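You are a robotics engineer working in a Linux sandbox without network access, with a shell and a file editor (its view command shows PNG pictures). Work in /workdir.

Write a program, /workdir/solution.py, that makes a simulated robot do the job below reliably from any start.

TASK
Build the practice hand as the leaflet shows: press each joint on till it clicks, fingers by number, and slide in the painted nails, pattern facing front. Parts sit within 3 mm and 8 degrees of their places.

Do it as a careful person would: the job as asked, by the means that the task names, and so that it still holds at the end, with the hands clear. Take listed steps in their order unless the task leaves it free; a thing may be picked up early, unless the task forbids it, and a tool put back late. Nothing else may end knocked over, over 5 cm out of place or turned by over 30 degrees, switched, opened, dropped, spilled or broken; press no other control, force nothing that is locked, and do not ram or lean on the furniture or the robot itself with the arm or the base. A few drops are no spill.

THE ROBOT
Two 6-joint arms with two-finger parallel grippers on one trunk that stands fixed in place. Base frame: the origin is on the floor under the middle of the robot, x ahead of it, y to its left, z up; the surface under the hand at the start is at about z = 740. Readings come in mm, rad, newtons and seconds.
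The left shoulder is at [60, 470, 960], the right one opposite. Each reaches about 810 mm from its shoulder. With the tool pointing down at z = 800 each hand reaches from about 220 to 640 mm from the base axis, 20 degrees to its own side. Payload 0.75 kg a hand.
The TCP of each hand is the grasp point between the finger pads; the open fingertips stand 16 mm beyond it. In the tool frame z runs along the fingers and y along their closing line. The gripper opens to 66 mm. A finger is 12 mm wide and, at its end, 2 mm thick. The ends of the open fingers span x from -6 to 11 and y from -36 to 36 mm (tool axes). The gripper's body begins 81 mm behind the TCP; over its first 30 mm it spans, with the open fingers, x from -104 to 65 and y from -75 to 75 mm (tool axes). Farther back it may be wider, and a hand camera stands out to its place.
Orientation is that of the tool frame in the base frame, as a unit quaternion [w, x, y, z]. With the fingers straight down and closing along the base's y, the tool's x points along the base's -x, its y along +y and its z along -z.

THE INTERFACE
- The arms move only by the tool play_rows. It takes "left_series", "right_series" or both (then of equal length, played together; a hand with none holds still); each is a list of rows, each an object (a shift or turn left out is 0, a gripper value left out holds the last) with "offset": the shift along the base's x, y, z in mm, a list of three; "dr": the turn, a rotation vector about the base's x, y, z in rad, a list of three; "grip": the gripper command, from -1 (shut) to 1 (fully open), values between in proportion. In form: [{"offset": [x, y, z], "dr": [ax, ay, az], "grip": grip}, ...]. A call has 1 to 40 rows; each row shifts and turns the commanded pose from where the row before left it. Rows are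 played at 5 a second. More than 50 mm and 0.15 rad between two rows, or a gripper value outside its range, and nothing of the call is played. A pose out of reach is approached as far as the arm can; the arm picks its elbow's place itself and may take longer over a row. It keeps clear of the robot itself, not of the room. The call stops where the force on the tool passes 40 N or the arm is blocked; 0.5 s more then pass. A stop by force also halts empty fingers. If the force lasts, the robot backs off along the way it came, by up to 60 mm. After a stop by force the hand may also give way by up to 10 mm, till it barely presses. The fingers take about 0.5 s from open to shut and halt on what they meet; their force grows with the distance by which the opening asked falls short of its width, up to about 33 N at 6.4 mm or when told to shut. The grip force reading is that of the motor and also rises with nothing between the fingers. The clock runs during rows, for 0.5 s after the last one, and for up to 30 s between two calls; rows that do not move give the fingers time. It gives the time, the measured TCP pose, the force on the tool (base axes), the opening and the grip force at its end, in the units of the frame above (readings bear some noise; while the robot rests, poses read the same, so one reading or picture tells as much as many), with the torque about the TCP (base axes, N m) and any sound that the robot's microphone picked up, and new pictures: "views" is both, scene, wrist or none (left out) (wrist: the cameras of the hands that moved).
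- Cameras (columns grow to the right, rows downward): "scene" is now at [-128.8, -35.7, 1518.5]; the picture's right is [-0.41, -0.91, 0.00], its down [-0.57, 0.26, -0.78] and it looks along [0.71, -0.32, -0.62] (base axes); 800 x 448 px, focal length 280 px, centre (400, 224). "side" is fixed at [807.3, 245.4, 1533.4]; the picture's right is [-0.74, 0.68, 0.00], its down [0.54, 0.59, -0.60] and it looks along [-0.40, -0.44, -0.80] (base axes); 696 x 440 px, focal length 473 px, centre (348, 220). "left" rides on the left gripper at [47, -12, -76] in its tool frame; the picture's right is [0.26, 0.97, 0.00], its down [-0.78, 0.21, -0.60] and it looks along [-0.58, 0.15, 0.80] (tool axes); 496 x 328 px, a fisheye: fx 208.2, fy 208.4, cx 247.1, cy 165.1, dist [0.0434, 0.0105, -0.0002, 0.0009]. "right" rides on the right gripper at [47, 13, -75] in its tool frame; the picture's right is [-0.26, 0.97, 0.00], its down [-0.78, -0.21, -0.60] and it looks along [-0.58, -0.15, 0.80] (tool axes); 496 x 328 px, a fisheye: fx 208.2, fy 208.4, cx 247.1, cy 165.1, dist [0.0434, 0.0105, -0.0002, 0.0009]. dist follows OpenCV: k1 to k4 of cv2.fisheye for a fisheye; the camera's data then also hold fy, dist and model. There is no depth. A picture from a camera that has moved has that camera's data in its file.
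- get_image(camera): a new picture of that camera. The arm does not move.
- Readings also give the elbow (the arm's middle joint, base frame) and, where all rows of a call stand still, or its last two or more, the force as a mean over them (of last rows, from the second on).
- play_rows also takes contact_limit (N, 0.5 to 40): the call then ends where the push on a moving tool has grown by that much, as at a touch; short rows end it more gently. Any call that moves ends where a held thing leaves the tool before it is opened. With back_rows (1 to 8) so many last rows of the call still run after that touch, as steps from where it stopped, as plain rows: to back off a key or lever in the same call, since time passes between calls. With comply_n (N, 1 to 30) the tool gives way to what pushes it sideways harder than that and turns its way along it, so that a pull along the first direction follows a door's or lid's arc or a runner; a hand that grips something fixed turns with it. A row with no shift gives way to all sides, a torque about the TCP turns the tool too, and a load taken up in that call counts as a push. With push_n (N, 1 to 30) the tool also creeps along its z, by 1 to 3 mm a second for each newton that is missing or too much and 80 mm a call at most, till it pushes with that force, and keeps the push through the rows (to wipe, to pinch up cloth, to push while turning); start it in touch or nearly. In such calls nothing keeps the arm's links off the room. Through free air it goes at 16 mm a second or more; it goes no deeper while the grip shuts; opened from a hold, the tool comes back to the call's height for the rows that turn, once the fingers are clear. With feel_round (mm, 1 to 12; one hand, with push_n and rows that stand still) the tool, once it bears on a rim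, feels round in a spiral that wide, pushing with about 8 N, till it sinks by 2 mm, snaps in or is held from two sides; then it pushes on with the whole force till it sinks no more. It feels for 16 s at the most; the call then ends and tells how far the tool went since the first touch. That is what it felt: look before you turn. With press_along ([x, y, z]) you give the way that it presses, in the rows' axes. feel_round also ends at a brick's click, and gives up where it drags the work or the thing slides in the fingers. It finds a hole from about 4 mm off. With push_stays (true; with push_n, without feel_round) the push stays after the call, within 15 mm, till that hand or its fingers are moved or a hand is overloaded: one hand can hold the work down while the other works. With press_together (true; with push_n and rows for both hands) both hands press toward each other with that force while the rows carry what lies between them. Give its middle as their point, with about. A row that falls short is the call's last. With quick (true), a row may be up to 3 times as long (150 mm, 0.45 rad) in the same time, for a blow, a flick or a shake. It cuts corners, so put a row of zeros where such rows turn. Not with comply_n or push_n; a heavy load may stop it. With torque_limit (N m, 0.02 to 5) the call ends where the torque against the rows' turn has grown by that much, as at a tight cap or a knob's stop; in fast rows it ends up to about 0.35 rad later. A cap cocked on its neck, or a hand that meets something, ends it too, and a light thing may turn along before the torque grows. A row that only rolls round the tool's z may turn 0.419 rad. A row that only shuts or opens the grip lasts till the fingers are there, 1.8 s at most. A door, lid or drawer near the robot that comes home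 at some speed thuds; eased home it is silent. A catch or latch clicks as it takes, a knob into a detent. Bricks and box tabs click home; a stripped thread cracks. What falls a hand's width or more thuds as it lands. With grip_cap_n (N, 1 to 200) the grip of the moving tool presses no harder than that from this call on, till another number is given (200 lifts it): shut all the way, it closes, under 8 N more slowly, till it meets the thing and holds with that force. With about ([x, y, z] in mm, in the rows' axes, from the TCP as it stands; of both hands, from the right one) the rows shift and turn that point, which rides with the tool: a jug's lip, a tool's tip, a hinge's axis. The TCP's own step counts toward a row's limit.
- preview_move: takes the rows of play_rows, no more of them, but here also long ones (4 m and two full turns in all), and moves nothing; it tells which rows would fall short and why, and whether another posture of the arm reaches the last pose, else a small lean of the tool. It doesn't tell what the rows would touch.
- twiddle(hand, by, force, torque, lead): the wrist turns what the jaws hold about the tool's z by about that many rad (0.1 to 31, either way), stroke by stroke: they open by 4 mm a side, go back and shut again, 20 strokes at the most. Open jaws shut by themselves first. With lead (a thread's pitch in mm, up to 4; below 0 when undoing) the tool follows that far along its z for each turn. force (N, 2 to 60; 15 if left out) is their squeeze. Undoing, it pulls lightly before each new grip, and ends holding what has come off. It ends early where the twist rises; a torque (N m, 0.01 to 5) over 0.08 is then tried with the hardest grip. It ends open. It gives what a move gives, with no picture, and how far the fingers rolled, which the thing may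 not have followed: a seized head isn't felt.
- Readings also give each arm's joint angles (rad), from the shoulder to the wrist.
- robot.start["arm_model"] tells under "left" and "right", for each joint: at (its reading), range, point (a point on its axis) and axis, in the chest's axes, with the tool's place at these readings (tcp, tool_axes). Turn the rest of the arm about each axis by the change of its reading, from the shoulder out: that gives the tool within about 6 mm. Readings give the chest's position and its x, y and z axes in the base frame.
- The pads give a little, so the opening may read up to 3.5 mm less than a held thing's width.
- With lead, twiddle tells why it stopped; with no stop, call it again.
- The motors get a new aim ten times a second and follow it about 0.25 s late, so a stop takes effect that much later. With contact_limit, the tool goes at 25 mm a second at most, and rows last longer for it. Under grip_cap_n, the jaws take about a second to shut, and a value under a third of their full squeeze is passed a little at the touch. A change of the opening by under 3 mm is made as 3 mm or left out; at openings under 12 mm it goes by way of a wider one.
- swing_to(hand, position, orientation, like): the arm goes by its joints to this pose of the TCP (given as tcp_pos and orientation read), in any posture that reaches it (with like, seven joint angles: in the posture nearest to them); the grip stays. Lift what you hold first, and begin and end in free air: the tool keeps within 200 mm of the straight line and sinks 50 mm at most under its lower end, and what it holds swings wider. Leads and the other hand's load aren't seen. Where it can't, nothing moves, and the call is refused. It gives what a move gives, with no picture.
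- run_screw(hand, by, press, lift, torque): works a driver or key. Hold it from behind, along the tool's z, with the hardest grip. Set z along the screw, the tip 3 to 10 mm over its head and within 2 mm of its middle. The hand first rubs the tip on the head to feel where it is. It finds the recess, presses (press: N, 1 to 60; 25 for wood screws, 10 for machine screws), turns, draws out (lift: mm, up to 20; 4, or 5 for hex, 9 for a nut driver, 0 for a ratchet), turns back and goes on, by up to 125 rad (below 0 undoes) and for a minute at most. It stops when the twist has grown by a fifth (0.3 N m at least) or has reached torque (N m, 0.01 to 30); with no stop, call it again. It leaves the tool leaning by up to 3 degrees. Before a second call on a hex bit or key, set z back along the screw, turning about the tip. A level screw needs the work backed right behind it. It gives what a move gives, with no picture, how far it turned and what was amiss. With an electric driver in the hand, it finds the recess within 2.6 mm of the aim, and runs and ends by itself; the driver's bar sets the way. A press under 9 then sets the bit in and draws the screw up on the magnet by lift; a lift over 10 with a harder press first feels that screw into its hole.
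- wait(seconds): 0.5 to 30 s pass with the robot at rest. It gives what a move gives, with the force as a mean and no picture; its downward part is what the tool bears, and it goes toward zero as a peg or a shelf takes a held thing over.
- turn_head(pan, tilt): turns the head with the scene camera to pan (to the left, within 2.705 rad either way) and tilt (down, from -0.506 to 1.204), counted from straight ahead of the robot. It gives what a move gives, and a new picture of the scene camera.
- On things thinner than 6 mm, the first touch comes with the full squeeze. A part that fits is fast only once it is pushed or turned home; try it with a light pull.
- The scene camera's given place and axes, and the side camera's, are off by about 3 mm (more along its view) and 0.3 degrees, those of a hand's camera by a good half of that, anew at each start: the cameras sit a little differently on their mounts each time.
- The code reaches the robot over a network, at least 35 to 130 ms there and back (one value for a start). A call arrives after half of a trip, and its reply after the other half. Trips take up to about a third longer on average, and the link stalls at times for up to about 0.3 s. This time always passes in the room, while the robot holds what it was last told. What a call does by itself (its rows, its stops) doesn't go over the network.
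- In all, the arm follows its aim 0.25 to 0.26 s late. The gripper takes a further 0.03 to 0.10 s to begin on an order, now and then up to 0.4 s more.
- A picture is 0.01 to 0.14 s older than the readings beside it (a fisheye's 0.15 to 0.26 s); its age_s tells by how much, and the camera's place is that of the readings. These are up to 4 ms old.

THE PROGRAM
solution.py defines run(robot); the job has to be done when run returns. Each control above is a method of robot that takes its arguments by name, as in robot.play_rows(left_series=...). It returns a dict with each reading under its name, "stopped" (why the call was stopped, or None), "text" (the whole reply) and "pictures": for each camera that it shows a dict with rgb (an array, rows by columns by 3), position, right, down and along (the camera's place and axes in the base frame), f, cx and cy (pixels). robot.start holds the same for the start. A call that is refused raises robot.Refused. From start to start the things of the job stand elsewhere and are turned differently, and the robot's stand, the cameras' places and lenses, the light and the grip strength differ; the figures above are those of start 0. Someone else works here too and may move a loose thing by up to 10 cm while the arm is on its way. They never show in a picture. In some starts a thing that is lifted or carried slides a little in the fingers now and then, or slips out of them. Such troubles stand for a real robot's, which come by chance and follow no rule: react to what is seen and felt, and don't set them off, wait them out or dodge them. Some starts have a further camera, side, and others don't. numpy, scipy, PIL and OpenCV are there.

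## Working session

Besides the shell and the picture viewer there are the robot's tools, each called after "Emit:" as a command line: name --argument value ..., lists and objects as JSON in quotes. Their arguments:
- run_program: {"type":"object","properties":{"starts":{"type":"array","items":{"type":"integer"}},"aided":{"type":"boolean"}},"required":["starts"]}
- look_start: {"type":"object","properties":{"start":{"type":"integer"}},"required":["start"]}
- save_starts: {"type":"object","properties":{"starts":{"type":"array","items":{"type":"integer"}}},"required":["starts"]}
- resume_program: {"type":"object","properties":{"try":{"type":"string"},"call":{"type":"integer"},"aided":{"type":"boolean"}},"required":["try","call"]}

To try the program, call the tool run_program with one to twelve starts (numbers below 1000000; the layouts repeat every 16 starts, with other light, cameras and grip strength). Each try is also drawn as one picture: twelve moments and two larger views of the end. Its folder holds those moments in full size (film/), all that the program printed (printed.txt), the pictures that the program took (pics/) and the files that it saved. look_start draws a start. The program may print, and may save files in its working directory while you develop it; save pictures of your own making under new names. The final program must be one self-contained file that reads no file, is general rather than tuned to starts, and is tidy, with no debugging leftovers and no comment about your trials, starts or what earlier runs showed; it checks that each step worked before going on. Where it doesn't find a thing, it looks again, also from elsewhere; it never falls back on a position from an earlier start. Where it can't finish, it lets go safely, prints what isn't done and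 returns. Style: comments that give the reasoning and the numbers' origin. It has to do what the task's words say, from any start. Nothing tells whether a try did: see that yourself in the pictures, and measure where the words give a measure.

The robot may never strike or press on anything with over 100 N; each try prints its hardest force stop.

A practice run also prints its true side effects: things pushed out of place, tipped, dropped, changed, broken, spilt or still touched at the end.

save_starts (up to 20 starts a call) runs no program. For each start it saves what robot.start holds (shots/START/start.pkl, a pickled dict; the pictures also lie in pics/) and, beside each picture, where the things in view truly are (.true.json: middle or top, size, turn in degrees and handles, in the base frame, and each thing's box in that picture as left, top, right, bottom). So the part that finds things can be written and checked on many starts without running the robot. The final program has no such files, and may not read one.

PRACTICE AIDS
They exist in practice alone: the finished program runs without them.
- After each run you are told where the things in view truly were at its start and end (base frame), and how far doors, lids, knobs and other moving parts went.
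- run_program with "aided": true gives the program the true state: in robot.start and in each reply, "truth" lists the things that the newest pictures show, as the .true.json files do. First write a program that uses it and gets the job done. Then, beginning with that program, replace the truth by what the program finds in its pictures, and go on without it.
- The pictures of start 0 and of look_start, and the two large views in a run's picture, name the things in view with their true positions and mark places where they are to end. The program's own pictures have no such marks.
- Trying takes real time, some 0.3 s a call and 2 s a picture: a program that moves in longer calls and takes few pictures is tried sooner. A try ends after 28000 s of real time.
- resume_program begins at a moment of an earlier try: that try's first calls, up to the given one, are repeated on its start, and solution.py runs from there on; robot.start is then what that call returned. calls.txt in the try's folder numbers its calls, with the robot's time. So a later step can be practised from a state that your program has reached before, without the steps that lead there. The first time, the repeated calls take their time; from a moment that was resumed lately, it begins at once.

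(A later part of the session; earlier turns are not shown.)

```bash
cd /workdir; cat src/a_*.py src/b_*.py
```

```text
import functools
import itertools

import cv2
import numpy as np
from scipy.linalg import block_diag
from scipy.spatial.transform import Rotation

# ---------------------------------------------------------------- poses
# A pose is a 4 x 4 matrix in mm; the helpers also take stacks of them.

X, Y, Z = 0, 1, 2
UP = np.array([0., 0., 1.])
rad = np.radians
norm = np.linalg.norm


def turn(axis, angle):
    angle = np.asarray(angle, float)
    pose = np.zeros(angle.shape + (4, 4))
    i, j = (axis + 1) % 3, (axis + 2) % 3
    pose[..., 3, 3] = pose[..., axis, axis] = 1
    pose[..., i, i] = pose[..., j, j] = np.cos(angle)
    pose[..., j, i] = np.sin(angle)
    pose[..., i, j] = -np.sin(angle)
    return pose


def shift(x=0., y=0., z=0.):
    place = np.stack(np.broadcast_arrays(x, y, z), -1)
    pose = np.tile(np.eye(4), place.shape[:-1] + (1, 1))
    pose[..., :3, 3] = place
    return pose


def inv(pose):
    back = pose.copy()
    back[..., :3, :3] = np.swapaxes(pose[..., :3, :3], -1, -2)
    back[..., :3, 3:] = -back[..., :3, :3] @ pose[..., :3, 3:]
    return back


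def apply(pose, points):
    return np.asarray(points) @ pose[:3, :3].T + pose[:3, 3]


def apply_each(poses, point):
    return poses[:, :3, :3] @ point + poses[:, :3, 3]


def unit(vectors):
    return vectors / (norm(vectors, axis=-1, keepdims=True) + 1e-12)


def twist(six):
    """The pose made of a shift and a rotation vector."""
    pose = shift(*six[:3])
    pose[:3, :3] = Rotation.from_rotvec(six[3:]).as_matrix()
    return pose


def untwist(pose):
    return np.concatenate([pose[..., :3, 3], Rotation.from_matrix(pose[..., :3, :3]).as_rotvec()], -1)


def step_between(a, b):
    """Shift and turn from pose a to pose b, in the axes that both are given in."""
    return np.r_[b[:3, 3] - a[:3, 3], untwist(b @ inv(a))[3:]]


def stepped(pose, six):
    moved = twist(np.r_[0, 0, 0, six[3:]]) @ pose
    moved[:3, 3] = pose[:3, 3] + six[:3]
    return moved


def leaning(azimuth, tilt, roll=0.):
    """Tool turned from straight down by tilt toward azimuth; at roll 0 its camera is on the low side."""
    return turn(Z, rad(azimuth)) @ turn(Y, np.pi - rad(tilt)) @ turn(Z, rad(roll))


def grid(*axes):
    """All combinations of the given values, one flat array for each axis."""
    return [a.ravel() for a in np.meshgrid(*axes, indexing='ij')]


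# ---------------------------------------------------------------- kinematics
# Link lengths and limits are those of robot.start["arm_model"]; the left arm
# is the right one with joints 1, 4 and 6 counted the other way round.

SIDE = {'right': 1, 'left': -1}
UPPER_ARM, FOREARM, HAND, ELBOW_KINK = 305.9, 300.0, 199.6, 0.1957
# Limits for planning: joint 3 stops 0.3 rad short of a straight elbow and joint 5
# 0.3 rad short of a straight wrist, where rows could flip the posture.
LOWEST = np.array([-1.5, -1.5, ELBOW_KINK + 0.3, -2.4, 0.3, -2.85])
HIGHEST = np.array([2.2, 1.19, 2.8, 2.4, 2.1, 2.85])


def shoulder(hand):
    return np.array([60., -470. * SIDE[hand], 960.])


def links(hand, q):
    """Poses of shoulder, elbow, wrist and tool for joint angles q."""
    q = np.moveaxis(np.asarray(q, float), -1, 0)
    side = SIDE[hand]
    base = shift(*shoulder(hand)) @ turn(Z, side * q[0])
    elbow = base @ turn(Y, q[1] + ELBOW_KINK) @ shift(z=UPPER_ARM)
    wrist = elbow @ turn(Y, q[2] - ELBOW_KINK) @ shift(z=FOREARM) @ turn(Z, side * q[3])
    return base, elbow, wrist, wrist @ turn(Y, q[4]) @ turn(Z, side * q[5]) @ shift(z=HAND)


def forward(hand, q):
    return links(hand, q)[3]


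def inverse(hand, pose, longest=UPPER_ARM + FOREARM):
    """Joint angles with the elbow up and the wrist bent; the wrist stops short at longest from the shoulder."""
    side = SIDE[hand]
    wrist = pose[..., :3, 3] - HAND * pose[..., :3, 2] - shoulder(hand)
    span = np.minimum(norm(wrist, axis=-1), longest)
    azimuth = np.arctan2(wrist[..., Y], wrist[..., X])
    pitch = np.arccos(unit(wrist)[..., Z])

    def corner(near, far):
        return np.arccos(np.clip((near ** 2 + span ** 2 - far ** 2) / (2 * near * span), -1, 1))

    upper, lower = pitch - corner(UPPER_ARM, FOREARM), pitch + corner(FOREARM, UPPER_ARM)
    rest = turn(Y, -lower) @ turn(Z, -azimuth) @ pose
    return np.stack([side * azimuth, upper - ELBOW_KINK, lower - upper + ELBOW_KINK,
                     side * np.arctan2(rest[..., 1, 2], rest[..., 0, 2]),
                     np.arccos(np.clip(rest[..., 2, 2], -1, 1)),
                     side * np.arctan2(rest[..., 2, 1], -rest[..., 2, 0])], -1)


def spare(q):
    """How far (rad) the nearest joint is from its planning limit."""
    return np.minimum(q - LOWEST, HIGHEST - q).min(-1)


def jacobian(hand, q, point=(0, 0, 0)):
    """Shift and turn, in base axes, of a point of the tool for each joint."""
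    base, elbow, wrist, tool = links(hand, q)
    side = SIDE[hand]
    axes = np.array([side * UP, base[:3, Y], base[:3, Y], side * wrist[:3, Z], wrist[:3, Y], side * tool[:3, Z]])
    pivots = np.array([m[:3, 3] for m in (base, base, elbow, wrist, wrist, wrist)])
    return np.c_[np.cross(axes, apply(tool, point) - pivots), axes].T


# ---------------------------------------------------------------- shapes

# Typical colours of the surfaces. They only decide which colour difference marks an edge.
PAINT = {'skin': (200, 150, 118), 'white': (205, 203, 200), 'board': (72, 84, 92), 'table': (145, 145, 150),
         'black': (55, 53, 55), 'steel': (105, 108, 112), 'green': (110, 150, 110), 'hole': (30, 25, 22),
         'robot': (32, 32, 33), 'room': (170, 168, 168), 'grey': (165, 167, 170), 'orange': (190, 80, 45),
         'blue': (75, 135, 185), 'pink': (190, 85, 135), 'purple': (90, 45, 135)}
INK = {name: i for i, name in enumerate(PAINT)}


class Solid:
    """A convex solid lofted through rings of equally many points."""

    def __init__(self, rings, paint, ends=(True, True), drawn=True):
        rings = np.array(rings, float)
        self.rings, self.paint, self.drawn = rings, INK[paint], drawn
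        self.points = rings.reshape(-1, 3)
        self.middle = (self.points.min(0) + self.points.max(0)) / 2
        self.radius = norm(self.points - self.middle, axis=1).max()
        ahead = np.roll(rings, -1, 1)
        caps = [np.cross(rings[i] - rings[i].mean(0), ahead[i] - rings[i].mean(0)).sum(0) for i in (0, -1)]
        normals = unit(np.vstack([np.cross(ahead[1:] - rings[:-1], rings[1:] - ahead[:-1]).reshape(-1, 3),
                                  -caps[0], caps[1]]))
        self.normals = normals * np.sign(normals[-1] @ (rings[-1].mean(0) - rings[0].mean(0)))
        self.offsets = (self.points @ self.normals.T).max(0)
        # An edge is two points and the two faces that meet there. An end that
        # merges into another solid has no rim.
        corner = np.arange(len(self.points)).reshape(rings.shape[:2])
        face = corner[:-1]
        cap = np.full((1, rings.shape[1]), face.size)
        around = np.stack([corner, np.roll(corner, -1, 1), np.vstack([cap, face]), np.vstack([face, cap + 1])], -1)
        along = np.stack([corner[:-1], corner[1:], np.roll(face, 1, 1), face], -1)
        around = around[(0 if ends[0] else 1):(None if ends[1] else -1)]
        self.edges = np.vstack([around.reshape(-1, 4), along.reshape(-1, 4)])

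    def outline(self, eye):
        """The edges between a face that looks at the eye and one that looks away."""
        facing = self.normals @ eye > self.offsets
        return self.edges[(facing[self.edges[:, 2]] != facing[self.edges[:, 3]]) & self.drawn, :2]

    def hit(self, eye, rays):
        """How far each ray goes till it enters the solid."""
        depth = np.full(len(rays), np.inf)
        to_middle = self.middle - eye
        ahead = rays @ to_middle
        near = np.nonzero((to_middle @ to_middle - ahead ** 2 < self.radius ** 2) & (ahead > -self.radius))[0]
        if len(near):
            slope = rays[near] @ self.normals.T
            entering = slope <= -1e-9
            cut = (self.offsets - self.normals @ eye) / np.where(entering, slope, np.maximum(slope, 1e-9))
            first, last = np.where(entering, cut, -np.inf).max(1), np.where(entering, np.inf, cut).min(1)
            depth[near] = np.where((first < last) & (first > 0), first, np.inf)
        return depth

    def distance(self, points):
        """A lower bound of each point's distance; below 0 inside."""
        return (points @ self.normals.T - self.offsets).max(-1)

    def cloud(self, pitch):
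        """Points on the surface, about pitch apart."""
        rings = np.concatenate([self.rings[:1].mean(1, keepdims=True) + 0 * self.rings[:1], self.rings,
                                self.rings[-1:].mean(1, keepdims=True) + 0 * self.rings[:1]])
        for _ in range(2):
            rings = np.concatenate([np.linspace(a, b, int(norm(b - a, axis=1).max() / pitch) + 2)
                                    for a, b in zip(rings, rings[1:])])
            rings = np.swapaxes(np.concatenate([rings, rings[:, :1]], 1), 0, 1)
        points = rings.reshape(-1, 3)
        return points[np.unique(np.round(points / pitch), axis=0, return_index=True)[1]]


class Mark:
    """A patch of another colour on a surface; its corners go anticlockwise, seen from outside."""

    def __init__(self, points, normal, inner, outer, closed=True):
        self.points = np.array(points, float)
        self.normal = np.broadcast_to(np.array(normal, float), self.points.shape)
        self.inner, self.outer = INK[inner], INK[outer]
        corner = np.arange(len(self.points))
        self.edges = np.c_[corner, np.roll(corner, -1)][:None if closed else -1]

    def outline(self, eye):
        return self.edges[((unit(eye - self.points) * self.normal).sum(1) > 0.25)[self.edges[:, 0]]]


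class Frame:
    """Something with a pose in its parent's axes and, mostly, shapes."""

    def __init__(self, pose, parent=None, shapes=()):
        self.pose, self.parent, self.shapes = pose, parent, list(shapes)
        self.solids = [shape for shape in self.shapes if isinstance(shape, Solid)]
        self.clouds = {}
        self.home = None    # the pose that it keeps near to, while it is held or fast on its parent

    def cloud(self, pitch):
        """Points on its solids, leaving out those as large as the board."""
        if pitch not in self.clouds:
            self.clouds[pitch] = np.vstack([solid.cloud(pitch) for solid in self.solids if solid.radius < 250])
        return self.clouds[pitch]

    def world(self):
        return self.pose if self.parent is None else self.parent.world() @ self.pose

    def chain(self):
        return [self] + (self.parent.chain() if self.parent else [])

    def attach(self, parent):
        """Rides with another parent from now on, without moving."""
        pose = self.world()
        self.pose, self.parent = (pose if parent is None else inv(parent.world()) @ pose), parent


def oval(width, depth, z, power=2., x=0., count=24):
    angle = (np.arange(count) + 0.5) * 2 * np.pi / count
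    ring = np.c_[np.cos(angle), np.sin(angle)]
    # The corners stand out a little, so that the polygon is as wide as the oval on average.
    ring = np.sign(ring) * np.abs(ring) ** (2 / power) * [width / 2, depth / 2] / np.cos(np.pi / count) ** 0.66
    return np.c_[ring + [x, 0], np.full(count, z)]


def dovetail(front, back, depth, z, x=0., y=0., inset=0.):
    """The keyed cross-section of all pegs and holes: wide side to the front."""
    a, b, d = front / 2 - 1.3 * inset, back / 2 - 0.75 * inset, depth / 2 - inset
    return np.array([[-a, -d, z], [a, -d, z], [b, d, z], [-b, d, z]]) + [x, y, 0]


def oblong(x0, x1, y0, y1, z):
    return [[x0, y0, z], [x1, y0, z], [x1, y1, z], [x0, y1, z]]


def block(x0, x1, y0, y1, z0, z1, paint, drawn=True):
    return Solid([oblong(x0, x1, y0, y1, z0), oblong(x0, x1, y0, y1, z1)], paint, drawn=drawn)


# The kit. Each part's origin is the middle of its foot, with z up and y to the back.
# The sizes are those of the product, measured in close pictures of its parts.
COLOUR = {1: 'grey', 2: 'orange', 3: 'blue', 4: 'pink', 5: 'purple'}    # of label and nail, from the leaflet
FINGER_LENGTH = {1: 27.8, 2: 43.7, 3: 52.5, 4: 47.7, 5: 34.6}           # without the peg
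PALM_SEAT = {1: (-73.2, 0., 52.1), **{n: ((n - 3.5) * 25.5, 0., 85.1) for n in (2, 3, 4, 5)}}
POCKET = shift(0, -4.1, 14)                                             # a nail's seat in its tip
PEG_HEIGHT, BOARD_THICKNESS = 9., 8.
HOLDERS = [(110. + 40 * k, y, 0.) for y in (-68., -5.) for k in range(5)]
RACK_SLOTS = [(110. + 40 * k, 62., 2.) for k in range(5)]


def peg(x, z):
    return Solid([dovetail(9, 5.1, 6.4, z + up, x, 0, inset) for up, inset in ((0, 0), (7.2, 0), (PEG_HEIGHT, 0.9))], 'white')


def board_shapes():
    holders = [Solid([dovetail(7.8, 3.9, 5.1, z, x, y) for z in (2.5, 6.1)], 'white', ends=(False, True))
               for x, y, _ in HOLDERS]
    holders.append(block(-178.4, -162.4, 40, 50, 0, 10, 'white', drawn=False))    # the palm's
    return [block(-900, 900, -500, 600, -30, -BOARD_THICKNESS, 'table', drawn=False),
            block(-299.1, 299.1, -104.8, 104.3, -BOARD_THICKNESS, 0, 'board'),
            block(93.2, 287, 53.1, 73, 0, 11.6, 'white')] + holders


def stand_shapes():
    return [Solid([oval(d, d, z, count=48) for d, z in ((114.5, 0), (114.5, 15.1), (109.6, 17))], 'black'),
            Solid([dovetail(23.2, 12, 10.5, z, inset=inset) for z, inset in ((17, 0), (58, 0), (60, 1.5))], 'steel')]


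def cuff_shapes():
    rings = [oval(57.1 - inset, 41.3 - inset, z, 2.24, count=36) for z, inset in ((0, 1.8), (1.8, 0), (20, 0), (21.7, 1.8))]
    return [Solid(rings, 'green'), Mark(dovetail(25.2, 16.3, 12.5, 21.7), UP, 'hole', 'green')]


def label(x, y, z, radius, n, bend=1e4):
    """The numbered dot on a front that curves back with the radius bend."""
    angle = np.arange(20) * np.pi / 10
    round_by = radius * np.cos(angle) / bend
    points = np.c_[x + bend * np.sin(round_by), y + bend * (1 - np.cos(round_by)), z + radius * np.sin(angle)]
    return Mark(points, np.c_[np.sin(round_by), -np.cos(round_by), 0 * angle], COLOUR[n] if n > 1 else 'white', 'skin')


def palm_shapes():
    rings = [oval(*ring, count=32) for ring in (
        (54, 36.9, 0, 2), (56.2, 37.3, 11.4, 2), (91, 31.6, 41.3, 3.6), (100.6, 27, 62.4, 4.4),
        (102.6, 25.2, 81.7, 4.4), (99.7, 21.4, 85.1, 4.4))]
    ball = [oval(32.1, 29.4, 21.8, x=-33.9), oval(21.6, 20.5, 38.4, x=-67), oval(20.7, 19.8, 52.1, x=-73.2)]
    return ([Solid(rings[1:], 'skin', ends=(False, True)), Solid(rings[:2], 'skin', ends=(True, False)),
             Solid(ball, 'skin', ends=(False, True)), label(-62.2, -13.6, 38.2, 5.9, 1)]
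            + [peg(x, z) for x, _, z in PALM_SEAT.values()]
            + [label(PALM_SEAT[n][0], -13.8, 74.6, 5.9, n) for n in (2, 3, 4, 5)])


def socket():
    return Mark(dovetail(11.3, 7, 7.6, 0)[::-1], -UP, 'hole', 'skin')


def finger_shapes(n):
    length = FINGER_LENGTH[n]
    return [Solid([oval(18.7, 18, 0, 2.15), oval(17.9, 16.8, length, 2.15)], 'skin'), peg(0, length), socket(),
            label(0, -8.8, 0.54 * length, 6, n, bend=9.)]


def tip_shapes():
    def behind_bed(width, depth, y, z):
        """The part of an oval that lies behind the nail bed, which is flat at y = -2."""
        start = -np.arcsin(((2 + y) / (depth / 2)) ** (2.7 / 2))
        angle = np.linspace(start, np.pi - start, 15)
        ring = np.c_[np.cos(angle), np.sin(angle)]
        return np.c_[np.sign(ring) * np.abs(ring) ** (2 / 2.7) * [width / 2, depth / 2] + [0, y], np.full(15, z)]

    return [Solid([oval(*ring, 2.7) for ring in ((17.2, 16.9, 0), (17.8, 17.5, 11), (18.4, 17.5, 23.4))], 'skin'),
            Solid([behind_bed(*ring) for ring in ((18.4, 17.5, 0, 23.4), (17, 16.4, 0, 29), (13.7, 12.4, 0.3, 33),
                                                  (8.6, 6.9, 0.6, 35.3))], 'skin', ends=(False, True)), socket(),
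            Mark(np.roll(oblong(-7.1, 7.1, -6.2, -3.5, 23.4), 1, 0), (0, -0.6, 0.8), 'hole', 'skin', False)]


def nail_shapes(n):
    arc = [(-1, 1.2), (-1, 0.5), (-0.5, -0.8), (0, -1.1), (0.5, -0.8), (1, 0.5), (1, 1.2)]
    return [Solid([[[x * w / 2, y, z] for x, y in arc] for w, z in ((6, 0), (9.8, 1.5), (12, 5), (12, 24), (9.7, 37.6))], COLOUR[n])]


def jaw_shapes(side):
    """A jaw is a pointed wedge; its pad lies at y = 0. The sizes are from its silhouettes."""
    rings = [oblong(x0, x1, 0, side * thick, z) for z, x0, x1, thick in (
        (-81, -28, 29, 29), (-52, -28, 29, 27), (-15, -15, 17, 14), (5, -5.5, 11, 5.8), (16, 0.5, 7.5, 2))]
    return [Solid(rings[:3], 'robot', drawn=False), Solid(rings[2:], 'robot', drawn=False)]
```

```bash
cd /workdir; cat src/c_*.py
```

```text
# ---------------------------------------------------------------- fitting shapes to pictures

def edge_probes():
    """For each pair of paints, the mix of R, G and B that rises from the second to the first.

    Hue is used where it differs, as shadows leave it alone. Where neither hue nor
    brightness differs much, the edge's sign is open and it counts for little.
    """
    colours = np.array(list(PAINT.values()), float)
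    bright = colours.mean(1)
    hue = colours / bright[:, None]
    by_hue = hue[:, None] - hue[None]
    by_light = np.log(bright[:, None] / bright[None])
    coloured = norm(by_hue, axis=2) > 0.25
    vague = ~coloured & (np.abs(by_light) <= 0.3)
    return np.where(coloured[..., None], unit(by_hue), np.where(vague, 1, np.sign(by_light))[..., None] / 3), vague


PROBE, VAGUE = edge_probes()
GAMMA = 1.4    # undoes enough of the tone curve that bright things measure no wider than they are


def camera_pose(picture):
    u, _, v = np.linalg.svd(np.c_[picture['right'], picture['down'], picture['along']])
    pose = shift(*picture['position'])
    pose[:3, :3] = u @ v
    return pose


class View:
    """A picture, the frame of its camera and the bodies that are expected in it."""

    def __init__(self, picture, frame, bodies):
        self.image = picture['rgb'].astype(np.float32)
        self.frame, self.bodies = frame, list(bodies)
        self.focal = np.array([picture['f'], picture.get('fy', picture['f'])])
        self.centre = np.array([picture['cx'], picture['cy']])
        self.fisheye = picture.get('dist')

    def bend(self, angle):
        return np.polyval(np.r_[self.fisheye[::-1], 1], angle ** 2)

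    def project(self, points):
        """Pixels of points that are given in the camera's axes."""
        if self.fisheye is None:
            return self.centre + self.focal * points[:, :2] / np.maximum(points[:, 2:], 1)
        aside = np.hypot(points[:, X], points[:, Y]) + 1e-9
        angle = np.arctan2(aside, points[:, Z])
        return self.centre + self.focal * points[:, :2] * (angle * self.bend(angle) / aside)[:, None]

    def pixels(self, points):
        return self.project(apply(inv(self.frame.world()), points))

    def rays(self, pixels):
        flat = (pixels - self.centre) / self.focal
        if self.fisheye is None:
            return unit(np.c_[flat, np.ones(len(flat))])
        angle = radius = norm(flat, axis=1) + 1e-9
        for _ in range(6):
            angle = radius / self.bend(angle)
        return np.c_[flat * (np.sin(angle) / radius)[:, None], np.cos(angle)]

    def inside(self, pixels, margin=4):
        within = ((pixels > margin) & (pixels < np.array(self.image.shape[1::-1]) - 1 - margin)).all(1)
        # The fisheye's picture is black outside a circle of 235 px.
        return within if self.fisheye is None else within & (norm(pixels - self.centre, axis=1) < 235 - margin)

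    def cast(self, rays, bodies=None):
        """Depth, paint and body number of what each ray meets first."""
        camera = self.frame.world()
        depth, paint, owner = np.full(len(rays), 1e4), np.full(len(rays), INK['room']), np.full(len(rays), -1)
        for number, body in enumerate(self.bodies if bodies is None else bodies):
            local = inv(body.world()) @ camera
            turned = rays @ local[:3, :3].T
            for solid in body.solids:
                reach = solid.hit(local[:3, 3], turned)
                nearer = reach < depth
                depth[nearer], paint[nearer], owner[nearer] = reach[nearer], solid.paint, number
        return depth, paint, owner

    def outline(self, bodies, gap=3.):
        """Points some px apart on the visible edges of bodies, with normals and the paints on both sides."""
        found = []
        for number, body in enumerate(bodies):
            seen = inv(self.frame.world()) @ body.world()
            eye = inv(seen)[:3, 3]
            for shape in body.shapes:
                edges = shape.outline(eye)
                if not len(edges):
                    continue
                start, end = shape.points[edges[:, 0]], shape.points[edges[:, 1]]
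                length = self.focal[0] * np.arccos(np.clip((unit(start - eye) * unit(end - eye)).sum(1), -1, 1))
                length = np.minimum(length, np.sqrt(60 * length))    # long straight edges need few points
                run = np.r_[0, np.cumsum(length)]
                pitch = np.clip(run[-1] / 16, 1, gap)
                at = np.arange(pitch / 2, run[-1], pitch)
                edge = np.searchsorted(run, at) - 1
                local = start[edge] + (end - start)[edge] * ((at - run[edge]) / length[edge])[:, None]
                paints = (shape.inner, shape.outer) if isinstance(shape, Mark) else (-1, -1)
                found.append((local, apply(seen, local), unit((end - start)[edge]) @ seen[:3, :3].T,
                              np.tile([number, self.bodies.index(body), *paints], (len(at), 1))))
        if not found:
            return None
        local, point, tangent, tag = map(np.concatenate, zip(*found))
        keep = self.inside(self.project(point)) & (point[:, Z] > 10) & (norm(point, axis=1) > 30)
        local, point, tangent, tag = local[keep], point[keep], tangent[keep], tag[keep]
        pixel, distance = self.project(point), norm(point, axis=1)
        normal = unit(self.project(point + 0.01 * tangent) - pixel)[:, ::-1] * [1, -1]
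        rays = np.vstack([unit(point), self.rays(pixel + 1.2 * normal), self.rays(pixel - 1.2 * normal)])
        depth, paint, owner = (a.reshape(3, -1) for a in self.cast(rays))
        mark = tag[:, 2] >= 0
        inner, outer = np.where(mark, tag[:, 2], paint[1]), np.where(mark, tag[:, 3], paint[2])
        keep = depth[0] > distance - np.where(mark, 1.5, 0.3)
        # Leave out what grazes something in front, and edges between equal paints.
        in_front = (owner[1:] != tag[:, 1]) & (depth[1:] < distance - 6)
        keep &= ~(in_front & (paint[1:] != INK['table']) & (paint[1:] != INK['board'])).any(0)
        keep &= (inner != outer) | (np.abs(depth[1] - depth[2]) > 12) & (inner == INK['skin'])
        if not keep.any():
            return None
        own = owner[1:] == tag[:, 1]
        outward = np.where(own[0] == own[1], np.sign(depth[1] - depth[2]), own[1] * 2 - 1) * ~mark
        found = {'local': local, 'pixel': pixel, 'normal': normal, 'body': tag[:, 0], 'outward': outward,
                 'doubt': np.hypot(1, 0.4 * self.focal[0] / distance),    # the shapes are true to about 0.2 mm
                 'probe': PROBE[inner, outer], 'vague': VAGUE[inner, outer]}
        return {name: values[keep] for name, values in found.items()}

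    def find_edges(self, outline, reach):
        """Offset along each normal (px) of the best edge within reach, and how much it counts."""
        offsets = np.arange(-reach - 1.5, reach + 1.6, 0.5)
        normal = outline['normal'][:, None]
        across = outline['pixel'][:, None] + normal * offsets[:, None]
        colour = sum(cv2.remap(self.image, (across + k * normal[..., ::-1] * [1, -1]).astype(np.float32), None,
                               cv2.INTER_CUBIC, borderMode=cv2.BORDER_REPLICATE) for k in (-1, 0, 1)) / 3
        level = np.maximum(colour.mean((1, 2)), 1)[:, None]
        colour = np.maximum(colour, 1) ** GAMMA
        signal = (colour * outline['probe'][:, None]).sum(2) / colour.mean((1, 2))[:, None]
        slope = (signal[:, 4:] + signal[:, 3:-1] - signal[:, 1:-3] - signal[:, :-4]) / (2 * GAMMA) * level / (level + 25)
        slope = np.where(outline['vague'][:, None], np.abs(slope), slope)
        middle, offsets = slope[:, 1:-1], offsets[3:-3]
        peak = (middle >= slope[:, :-2]) & (middle > slope[:, 2:])
        score = peak * np.minimum(middle, 0.15 + 0.2 * middle) * np.exp(-0.5 * (offsets / reach) ** 2)
        best = score.argmax(1)
        before, top, after = (slope[np.arange(len(best)), best + k] for k in range(3))
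        weight = np.clip((top - 0.025) / 0.06, 0, 1) * (score.max(1) > 0) * np.where(outline['vague'], 0.3, 1)
        offset = offsets[best] + 0.25 * (before - after) / np.minimum(before - 2 * top + after, -1e-9)
        return np.where(weight > 0, offset, 0), weight

    def best_shift(self, outline, reach):
        """The shift of the whole outline (px) that lays it on the most edges."""
        stride = 2 if reach > 12 else 1
        image = cv2.GaussianBlur(self.image, (0, 0), 0.6 + 0.6 * stride)
        level = cv2.blur(image.mean(2), (7, 7))[..., None] + 25
        slopes = np.dstack([cv2.Sobel(image, cv2.CV_32F, *d) / level for d in ((1, 0), (0, 1))]) * (1 + stride) / 6
        slopes = np.pad(slopes, ((reach, reach), (reach, reach), (0, 0)))
        steps = np.arange(-reach, reach + 1, stride)
        votes = np.zeros((len(steps), len(steps)))
        sure = ~outline['vague']
        for (u, v), normal, probe in zip(np.round(outline['pixel'][sure]).astype(int), outline['normal'][sure],
                                         outline['probe'][sure]):
            window = slopes[v:v + 2 * reach + 1:stride, u:u + 2 * reach + 1:stride]
            votes += np.clip(window @ np.outer(normal, probe).ravel(), -0.05, 0.12)
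        votes -= 0.1 * max(votes.max(), 1e-6) * (steps ** 2 + steps[:, None] ** 2) / reach ** 2
        row, column = np.unravel_index(votes.argmax(), votes.shape)
        return steps[[column, row]]

    def equations(self, outline, bodies, goal, frames):
        """How each outline point moves with each frame's pose and each body's swelling; how far its goal is (px)."""
        camera = self.frame.world()
        placed = np.array([body.world() for body in bodies])[outline['body']]
        world = np.einsum('nij,nj->ni', placed[:, :3, :3], outline['local']) + placed[:, :3, 3]
        point = apply(inv(camera), world)
        pixel, normal = self.project(point), outline['normal']
        slope = np.stack([((self.project(point + 0.01 * e) - pixel) * normal).sum(1) / 0.01 for e in np.eye(3)], 1)
        slope = slope @ camera[:3, :3].T
        columns = []
        for frame in frames:
            sign = np.array([(frame in body.chain()) - (frame in self.frame.chain()) for body in bodies])
            pose = frame.world()
            columns.append(np.c_[slope @ pose[:3, :3], np.cross(world - pose[:3, 3], slope) @ pose[:3, :3]]
                           * sign[outline['body'], None])
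        columns.append(np.eye(len(bodies))[outline['body']] * outline['outward'][:, None])
        return np.hstack(columns), ((goal - pixel) * normal).sum(1)


def spread(mm, degrees, axes=np.eye(4)):
    """Inverse covariance of a pose that is known to so many mm and degrees (one number or one for each axis).

    With axes, the pose itself, the numbers count in its parent's axes instead of its own.
    """
    turned = np.kron(np.eye(2), axes[:3, :3])
    return turned.T @ np.diag(1 / np.r_[np.broadcast_to(mm, 3), rad(np.broadcast_to(degrees, 3))] ** 2) @ turned


def sliding(mm, degrees):
    """What is known of a thing that may have slid and turned so far on a level top."""
    return spread((mm, mm, 0.02), (0.02, 0.02, degrees))


class Fit:
    """Moves frames till the outlines of bodies lie on the edges in the views.

    free gives each frame that may move the inverse covariance of its present pose, or of its home. Blur
    makes a body look some 0.3 px wider or narrower; that is fitted too, or it would pass for distance.
    """

    def __init__(self, views, bodies, free, reaches=(5, 3, 2), search=0):
        self.frames, self.bodies = list(free), list(bodies)
        before = [frame.pose if frame.home is None else frame.home for frame in self.frames]
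        prior = block_diag(*free.values(), np.eye(len(bodies)) / 0.3 ** 2)
        self.swelling = np.zeros(len(bodies))
        for stage, reach in enumerate(reaches):
            matches = []
            for view in views:
                outline = view.outline(self.bodies)
                if outline:
                    if search and not stage:
                        outline['pixel'] += view.best_shift(outline, search)
                    offset, weight = view.find_edges(outline, reach)
                    matches.append((view, outline, outline['pixel'] + outline['normal'] * offset[:, None], weight))
            for k in range(5):
                self.normal = prior.copy()
                pull = -prior @ np.concatenate([untwist(inv(b) @ f.pose) for b, f in zip(before, self.frames)]
                                               + [self.swelling])
                scale = max(0.45, 0.3 * reach * 0.7 ** k)    # px; wider misses count less and less
                self.hits, self.tried = np.zeros((2, len(self.bodies)))
                for view, outline, goal, weight in matches:
                    slopes, miss = view.equations(outline, self.bodies, goal, self.frames)
                    miss -= self.swelling[outline['body']] * outline['outward']
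                    doubt = scale * outline['doubt']
                    trust = weight / (2 * doubt) ** 2 / (1 + (miss / doubt) ** 2 * bool(k or stage))
                    self.normal += (slopes.T * trust) @ slopes
                    pull += slopes.T @ (trust * miss)
                    sure = ~outline['vague']
                    np.add.at(self.tried, outline['body'], sure)
                    np.add.at(self.hits, outline['body'], sure & (weight > 0) & (np.abs(miss) < 0.8 * outline['doubt']))
                change = np.linalg.solve(self.normal, pull)
                self.swelling += change[6 * len(free):]
                for frame, six in zip(self.frames, change[:6 * len(free)].reshape(-1, 6)):
                    frame.pose = frame.pose @ twist(six)

    def share(self, body=None):
        """The part of a body's outline (or of all) that lies on edges."""
        pick = slice(None) if body is None else self.bodies.index(body)
        return np.sum(self.hits[pick]) / max(np.sum(self.tried[pick]), 1)

    def merit(self):
        """For comparing guesses: the outline that is found less that which isn't."""
        return 2 * self.hits.sum() - self.tried.sum()

    def information(self, frame):
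        i = 6 * self.frames.index(frame)
        return np.linalg.inv(np.linalg.inv(self.normal)[i:i + 6, i:i + 6])
```

```bash
cd /workdir; cat src/d_*.py src/e_*.py
```

```text
# ---------------------------------------------------------------- one arm

OPEN = 66.
# Dead band of each joint (rad): how far its aim has to turn back before it follows. These
# lie at the low end of the measured bands, since too much would overshoot. Joint 2 carries
# the arm, so its band is given for a reach of 500 mm and grows with the reach.
BAND = np.array([9, 21, 13, 3.5, 3, 10]) / 1000
# Stiffness of the joints (N mm a rad), from pressing on the table.
STIFFNESS = np.array([240, 240, 240, 150, 150, 150]) * 1000.
STILL = [np.zeros(6)] * 3    # after three such rows the arm is within 0.2 mm of its rest
# What the calibration may find: joint offsets, sag of joints 2, 3 and 5, the
# shoulder's shift and turn, and the camera's shift and turn on its mount.
TOLERANCES = np.r_[0.03, 0.03, 0.03, 0.08, 0.04, 0.04, 0.015, 0.015, 0.015, 6, 6, 6, 0.008, 0.008, 0.002,
                   1.5, 1.5, 1.5, 0.004, 0.004, 0.004]


class Trouble(Exception):
    """A step that didn't work out; it may be tried anew."""


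class Stopped(Trouble):
    """The robot ended a move early."""


class Arm:
    """Moves an arm in true coordinates, which its camera teaches it."""

    def __init__(self, robot, hand):
        self.robot, self.hand = robot, hand
        self.slack = np.zeros(6)          # where each aim stands in its dead band, from -0.5 to 0.5
        self.aim = None                   # the joints' aims, while the tool bears on something
        self.bands = BAND.copy()
        self.errors = np.zeros(len(TOLERANCES))
        self.sightings = []
        self.correction = np.eye(4)       # what the last picture showed beyond the calibration
        self.tool = Frame(np.eye(4))
        self.camera = Frame(np.eye(4), self.tool)
        self.jaws = [Frame(np.eye(4), self.tool, jaw_shapes(side)) for side in (1, -1)]
        self.casts = []
        self.clicked = False
        self.take(robot.start)
        self.mount = inv(self.read) @ camera_pose(robot.start['pictures'][hand])
        self.camera.pose = self.mount

    def take(self, reply):
        """Takes over the readings of a reply."""
        w, x, y, z = reply[self.hand + '_orientation']
        self.read = shift(*reply[self.hand + '_tcp_pos'])
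        self.read[:3, :3] = Rotation.from_quat([x, y, z, w]).as_matrix()
        self.q = np.delete(reply[self.hand + '_joint angles'], 2)
        self.width = reply[self.hand + '_gripper_width']
        self.force = np.array(reply[self.hand + '_wrist_force'])
        self.reply = reply
        self.tool.pose = self.correction @ self.modelled(self.q, self.read, self.errors)
        for jaw, side in zip(self.jaws, (1, -1)):
            jaw.pose = shift(y=side * self.width / 2)

    # Calibration

    def joint_errors(self, q, errors):
        """True minus read joint angles; the sag follows each link's lever."""
        upper, lower = np.sin(q[..., 1] + ELBOW_KINK), np.sin(q[..., 1] + q[..., 2])
        wrist = np.sin(q[..., 1] + q[..., 2] + q[..., 4] * np.cos(q[..., 3]))
        none = 0 * upper
        return errors[:6] + np.stack([none, errors[6] * (upper + 0.6 * lower - 1.3), errors[7] * (lower - 0.9), none,
                                      errors[8] * (wrist - 0.5), none], -1)

    def base_error(self, errors):
        at = shift(*shoulder(self.hand))
        return at @ twist(errors[9:15]) @ inv(at)

    def modelled(self, q, read, errors):
        true = forward(self.hand, q + self.joint_errors(q, errors))
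        return self.base_error(errors) @ true @ inv(forward(self.hand, q)) @ read

    def pose_at(self, q):
        """The true pose of the tool at these joint readings."""
        return self.base_error(self.errors) @ forward(self.hand, q + self.joint_errors(q, self.errors))

    def joints_for(self, pose, *longest):
        """The joint readings at which the tool truly has this pose."""
        true = inverse(self.hand, inv(self.base_error(self.errors)) @ pose, *longest)
        return true - self.joint_errors(true, self.errors)

    def learn(self, information):
        """Adds the pose in which a picture showed the camera to the calibration."""
        seen = self.camera.world()
        # The calibration leaves about 0.5 mm and 0.2 degrees, however sharp a picture is.
        floor = np.linalg.inv(spread(0.5, 0.2))
        weight = np.linalg.cholesky(np.linalg.inv(np.linalg.inv(information) + floor)).T
        self.sightings = [s for s in self.sightings if norm(s[0] - self.q) > 0.15][-60:]
        self.sightings.append((self.q, self.read, inv(seen @ inv(self.camera.pose)), self.camera.pose, weight))
        q, read, back, mount, weights = map(np.array, zip(*self.sightings))

        def misses(errors):
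            off = back @ self.modelled(q, read, errors) @ self.mount @ twist(errors[15:]) @ inv(mount)
            return np.einsum('nij,nj->ni', weights, untwist(off))

        for _ in range(3 if len(q) < 10 else 1):
            miss = misses(self.errors)
            slopes = np.stack([(misses(self.errors + 0.01 * e) - miss) / 0.01 for e in np.diag(TOLERANCES)], -1)
            trust = 1 / (1 + (miss ** 2).sum(1) / 30 * (len(q) > 4))
            normal = np.einsum('nia,n,nib->ab', slopes, trust, slopes) + np.eye(len(TOLERANCES))
            pull = np.einsum('nia,n,ni->a', slopes, trust, miss) + self.errors / TOLERANCES
            self.errors = self.errors - TOLERANCES * np.linalg.solve(normal, pull)
        self.uncertainty = np.linalg.inv(normal)
        self.camera.pose = self.mount @ twist(self.errors[15:])
        self.tool.pose = seen @ inv(self.camera.pose)
        self.believe()

    def believe(self):
        """Keeps the tool's pose as pictures have just shown it for the moves near here."""
        self.correction = self.tool.pose @ inv(self.modelled(self.q, self.read, self.errors))

    # Motion

    def at(self, point):
        return apply(self.tool.pose, point)

    def band(self, q):
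        reach = norm((forward(self.hand, q)[:3, 3] - shoulder(self.hand))[:2])
        return self.bands * [1, reach / 500, 1, 1, 1, 1]

    def play(self, steps, opening=None, **options):
        """Plays rows of shift and turn."""
        if self.aim is not None:
            self.aim = inverse(self.hand, functools.reduce(stepped, steps, forward(self.hand, self.aim)))
        rows = [{'offset': np.round(s[:3], 3).tolist(), 'dr': np.round(s[3:], 5).tolist()} for s in steps]
        if opening is not None:    # the jaws get 0.4 s before the arm moves
            rows = [{'grip': float(np.clip(2 * opening / OPEN - 1, -1, 1))}, {'offset': [0, 0, 0]}] + rows
        for first in range(0, len(rows), 40):
            reply = self.robot.play_rows(**{self.hand + '_series': rows[first:first + 40]}, **options)
            self.take(reply)
            self.clicked |= any(line.startswith('heard') and ('snap' in line or 'click' in line)
                                for line in reply['text'].split('\n'))
            if reply['stopped'] or 'out of reach' in reply['text']:
                self.slack, self.aim = np.zeros(6), None
                raise Stopped('the %s hand was stopped: %s' % (self.hand, reply['stopped'] or 'out of reach'))

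    def follow(self, path, pace=1., **options):
        """Goes along straight lines in joint space through the given joint angles."""
        if not len(path):
            return
        aims, now, self.aim = [self.q + self.slack * self.band(self.q)], self.q, None
        for q in path:
            band = self.band(q)
            slack = np.clip(self.slack + 6 * (q - now) / band, -0.5, 0.5)
            aims += [aims[-1] + (slack - self.slack) * band + 0.02 * (q - now), q + slack * band]
            now, self.slack = q, slack
        fine = np.concatenate([np.linspace(a, b, 30)[:-1] for a, b in zip(aims, aims[1:])] + [aims[-1:]])
        poses = forward(self.hand, fine)
        # A row may be 50 mm and 0.15 rad long; the joints, too, are kept to small steps.
        cost = np.max([norm(np.diff(poses[:, :3, 3], axis=0), axis=1) / 44,
                       norm(untwist(poses[1:] @ inv(poses[:-1]))[:, 3:], axis=1) / 0.13,
                       np.abs(np.diff(fine, axis=0)).max(1) / 0.16], 0) / pace
        run = np.r_[0, np.cumsum(cost + 1e-9)]
        # The first and last rows are half as long, to start and stop softly.
        count = int(run[-1]) + 2
        at = np.r_[0, (np.arange(count - 1) + 0.5) / (count - 1), 1] * run[-1]
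        poses = forward(self.hand, np.stack([np.interp(at, run, column) for column in fine.T], 1))
        # The farther the arm reaches, the lower it hangs: 0.038 mm a mm, measured.
        poses[:, Z, 3] += 0.038 * norm((poses[:, :3, 3] - shoulder(self.hand))[:, :2], axis=1)
        if np.abs(now - self.q).max() > 0.4:
            self.correction = np.eye(4)    # it only holds near the posture of its picture
        self.play([step_between(a, b) for a, b in zip(poses, poses[1:])] + STILL, **options)

    def line_to(self, pose):
        """Joint angles along a straight line from the tool to a true pose."""
        step = step_between(self.tool.pose, pose)
        count = int(max(norm(step[:3]) / 15, norm(step[3:]) / 0.1)) + 1
        path = self.joints_for(np.array([stepped(self.tool.pose, step * k / count) for k in range(count + 1)]))
        return path[1:] - path[0] + self.q

    def glide(self, pose, pace=0.4, **options):
        self.follow(self.line_to(pose), pace, **options)

    def command_for(self, by, point):
        """The shift to ask for so that a point of the tool shifts by so much, and each joint's share of it.

        The aim isn't turned for this: turns come out some 5 mrad off, shifts don't.
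        """
        slopes, band = jacobian(self.hand, self.q, point), self.band(self.q)
        joints_per_mm = np.linalg.inv(slopes)[:, :3]
        step = np.array(by, float)
        for _ in range(400):
            asked = joints_per_mm @ step
            lost = np.clip(asked, (-0.5 - self.slack) * band, (0.5 - self.slack) * band)
            step += 0.3 * (by - slopes[:3] @ (asked - lost))
        return step, asked - lost, lost / band

    def nudge(self, by, point=(0, 0, 0)):
        """Shifts a point of the tool, allowing for the joints' dead bands; returns what adapt learns from."""
        step, turned, taken_up = self.command_for(by, point)
        before, count = self.q, int(norm(step) / 6) + 1
        self.slack = self.slack + taken_up
        self.play([np.r_[step / count, 0, 0, 0]] * count + STILL)
        return turned, self.q - before, taken_up

    def adapt(self, meant, turned, taken_up):
        """Learns from how far the three large joints turned in a nudge through free air."""
        way = np.sign(meant) * [1, 1, 1, 0, 0, 0]
        # One that hasn't stirred is still short of its band's end; one that turned back shows the band's width.
        stuck = (np.abs(turned) < 0.0005) & (np.abs(meant) > 0.0007)
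        self.slack = self.slack - 0.15 * way * stuck
        wider = (0.4 * (meant - turned) * way + 0.12 * self.bands * np.abs(way) * stuck) * (np.abs(taken_up) > 0.8)
        self.bands = np.clip(self.bands + wider, 0.7 * BAND, 1.6 * BAND)

    def lower(self, point, place, within, shares=(0.3, 0.35, 0.45, 0.55, 1)):
        """Brings a point of the tool down to a true place in free air, mending its sideways miss on the way.

        Joint 2 has the widest dead band, and going down in steps never turns it back.
        """
        for attempt in range(2):
            if attempt:
                self.nudge(place - self.at(point) + 11 * UP, point)
            for share in shares:
                miss = place - self.at(point)
                if share == 1 and miss[Z] > -0.5 and norm(miss[:2]) < within:
                    break
                self.adapt(*self.nudge([miss[X], miss[Y], min(share * miss[Z], -0.8)], point))
            if norm((place - self.at(point))[:2]) < 1.5 * within:
                break

    def brace(self):
        """From here on the tool may be held up by something, so its aim is kept track of."""
        self.aim, self.anchor = self.q + self.slack * self.band(self.q), self.read

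    def bear(self, point, force):
        """Presses a point of the tool with a force on what it touches.

        The joints are springs of about 2 mm a newton in all, so the aim lies far beyond the tool. Each
        gets the lag that its share of the force takes; a plain shift would press askew by 35 degrees.
        """
        if self.aim is None:
            self.brace()
        slopes = jacobian(self.hand, self.q, point)
        self.slack = np.clip(600 * np.linalg.solve(slopes, np.r_[unit(force), 0, 0, 0]), -0.5, 0.5)
        # The tool stays where the work has pushed it, but not turned: a part is a hinge between the pads.
        rest = self.q + np.linalg.solve(slopes, np.r_[0, 0, 0, step_between(self.read, self.anchor)[3:]])
        aim = rest + self.slack * self.band(self.q) + force @ slopes[:3] / STIFFNESS
        poses = forward(self.hand, np.linspace(self.aim, aim, int(np.abs(aim - self.aim).max() / 0.012) + 2))
        self.play([step_between(a, b) for a, b in zip(poses, poses[1:])] + STILL)

    def ease(self, point):
        self.bear(point, np.zeros(3))
        self.aim = None

    def grip(self, opening):
        self.play(STILL[:2], opening)

    def picture(self):
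        """A picture at rest: the fisheye's are up to 0.26 s old, so the arm first stands still for a row."""
        self.play(STILL[:1], views='wrist')
        return self.reply['pictures'][self.hand]


# ---------------------------------------------------------------- keeping clear

# The hand behind its jaws, in tool axes: rail, camera mount, housing and wrist. The rail is as
# the robot's description gives it; the corners of the next two were felt by touching the table.
HAND_BODY = [block(*box, 'robot') for box in ((-40, 40, -75, 75, -111, -81), (30, 65, -32, 32, -115, -85),
                                              (-104, -40, -25, 25, -145, -96), (-36, 36, -36, 36, -235, -111))]
FOREARM_BODY = block(-35, 35, -35, 35, -FOREARM, 0, 'robot')
FOREARM_POINTS = FOREARM_BODY.cloud(30)
# Grades of room: beside and under the jaws, beside and under the rest (mm), and the cost of having no more.
GRADES = ((6, 2, 20, 12, 0.), (3.5, 2, 13, 8, 0.3), (2, 1.5, 8, 5, 1.), (0.8, 0.5, 5, 3, 3.), (0, 0, 3, 2, 6.))


@functools.lru_cache(None)
def hand_points(opening, coarse=False):
    """Points on the jaws and on the rest of the hand."""
    jaws = [solid.cloud(pitch * (5 if coarse else 1)) + [0, side * opening / 2, 0]
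            for side in (1, -1) for solid, pitch in zip(jaw_shapes(side), (6, 2.5))]
    jaws += [solid.points + [0, side * opening / 2, 0] for side in (1, -1) for solid in jaw_shapes(side)]
    body = [solid.cloud(40 if coarse else 10) for solid in HAND_BODY] + [solid.points for solid in HAND_BODY]
    return np.vstack(jaws), np.vstack(body)


@functools.lru_cache(None)
def arm_points():
    """Points on hand and forearm, close enough together to leave no holes in a relief."""
    return np.vstack([solid.cloud(5) for solid in HAND_BODY]), FOREARM_BODY.cloud(5)


def arm_cloud(arm):
    hand, forearm = arm_points()
    return np.vstack([apply(arm.tool.pose, hand), apply(links(arm.hand, arm.q)[2], forearm)]
                     + [apply(jaw.world(), jaw.cloud(3)) for jaw in arm.jaws])


class Relief:
    """The height of all that a hand has to keep off, on a grid.

    What is clear of it at one height is clear all the way up, so hands come and go from above.
    """
    CELL, CORNER, SIZE = 1.5, np.array([-50., -700.]), (700, 930)

    def __init__(self, floor, clouds=()):
        self.tops = {0: floor.astype(np.float32)}
        for points in clouds:
            np.maximum.at(self.tops[0].ravel(), self.cells(points), points[:, Z].astype(np.float32))

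    @classmethod
    def places(cls):
        rows, columns = grid(*map(np.arange, cls.SIZE))
        return (np.c_[rows, columns] + 0.5) * cls.CELL + cls.CORNER

    def cells(self, points):
        row, column = (np.clip((points[..., k] - self.CORNER[k]) / self.CELL, 0, self.SIZE[k] - 1).astype(np.int32)
                       for k in (X, Y))
        return row * self.SIZE[1] + column

    def top(self, beside):
        """The highest thing within so many mm of each cell."""
        if beside not in self.tops:
            steps = np.arange(-int(beside / self.CELL + 0.5), int(beside / self.CELL + 0.5) + 1) * self.CELL
            self.tops[beside] = cv2.dilate(self.tops[0], np.uint8(np.hypot(steps, steps[:, None]) <= beside + 0.75))
        return self.tops[beside].ravel()

    def gaps(self, poses, points, besides):
        """For each margin and pose, the least height of points that ride with the pose."""
        found = [np.zeros((len(besides), 0))]
        for first in range(0, len(poses), 500):
            some = poses[first:first + 500].astype(np.float32)
            placed = points.astype(np.float32) @ np.swapaxes(some[:, :3, :3], 1, 2) + some[:, None, :3, 3]
            cells = self.cells(placed)
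            found.append([(placed[..., Z] - self.top(beside)[cells]).min(1) for beside in besides])
        return np.hstack(found)

    def cost(self, poses, opening, coarse=False):
        """The cost of each pose of the tool by its grade of room."""
        beside_jaws, under_jaws, beside_body, under_body, costs = np.array(GRADES).T
        if coarse:    # few points need wide margins
            beside_jaws, beside_body = [12] * len(GRADES), [20] * len(GRADES)
        jaws, body = hand_points(opening, coarse)
        clear = ((self.gaps(poses, jaws, beside_jaws) >= under_jaws[:, None])
                 & (self.gaps(poses, body, beside_body) >= under_body[:, None]))
        return np.where(clear, costs[:, None], np.inf).min(0)


class NoWay(Trouble):
    """Nothing has moved, as no way was found."""


def way_to(arm, pose, relief, load, at_least=0.):
    """Joint angles for going up, and for going across and down to over a pose, as low as is safe but at_least so high.

    load holds the points of what the hand carries; an empty hand opens once it is up.
    """
    points = np.vstack(hand_points(round(arm.width) if len(load) else OPEN, True) + (load,))
    margin = 13    # long moves arrive up to 8 mm off

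    def room(q):
        q = np.asarray(q)
        forearm = relief.gaps(links(arm.hand, q)[2], FOREARM_POINTS, [margin])[0]
        return np.minimum(relief.gaps(arm.pose_at(q), points, [margin])[0], forearm)

    def limited(q):
        return np.clip(q, LOWEST - 0.12, HIGHEST + 0.12)

    def rise(start, least):
        """Up till the hand is clear, and as straight as the joints allow; the elbow stays 0.4 rad from straight."""
        q = arm.joints_for(shift(z=least + np.arange(0, 200, 10.)) @ start, 594)
        q = limited(q[:max(1, int(np.cumprod(spare(q) > -0.3).sum()))])
        clear = np.nonzero(room(q) >= margin)[0]
        return q[:clear[0] + 1] if len(clear) else q

    up, down = rise(arm.tool.pose, 0), rise(pose, at_least)
    up = up - up[0] + arm.q
    # Turning joint 2 back lifts the whole arm; bending joint 3 as well draws it in.
    detours = [np.array([0, -back, bend, 0, 0, 0]) for back, bend in (
        (0, 0), (0.1, 0), (0.22, 0), (0.35, 0.25), (0.5, 0.2), (0.7, 0.6), (1, 0.8))]
    best, best_room = None, 3.
    for a, b in sorted(itertools.product(detours, detours), key=lambda pair: norm(pair[0]) + norm(pair[1])):
        corners = [up[-1], limited(up[-1] + a), limited(down[-1] + b), down[-1]]
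        steps = np.vstack([np.linspace(p, q, int(np.abs(q - p).max() / 0.04) + 2) for p, q in zip(corners, corners[1:])])
        least = room(steps).min()
        if least > best_room:
            best, best_room = corners, least
        if least >= min(margin, room([up[-1], down[-1]]).min()) - 2:
            break
    if best is None:
        raise NoWay('there is no clear way for the %s hand' % arm.hand)
    return list(up[1:]), [q for q, before in zip(best[1:], best) if norm(q - before) > 0]
```

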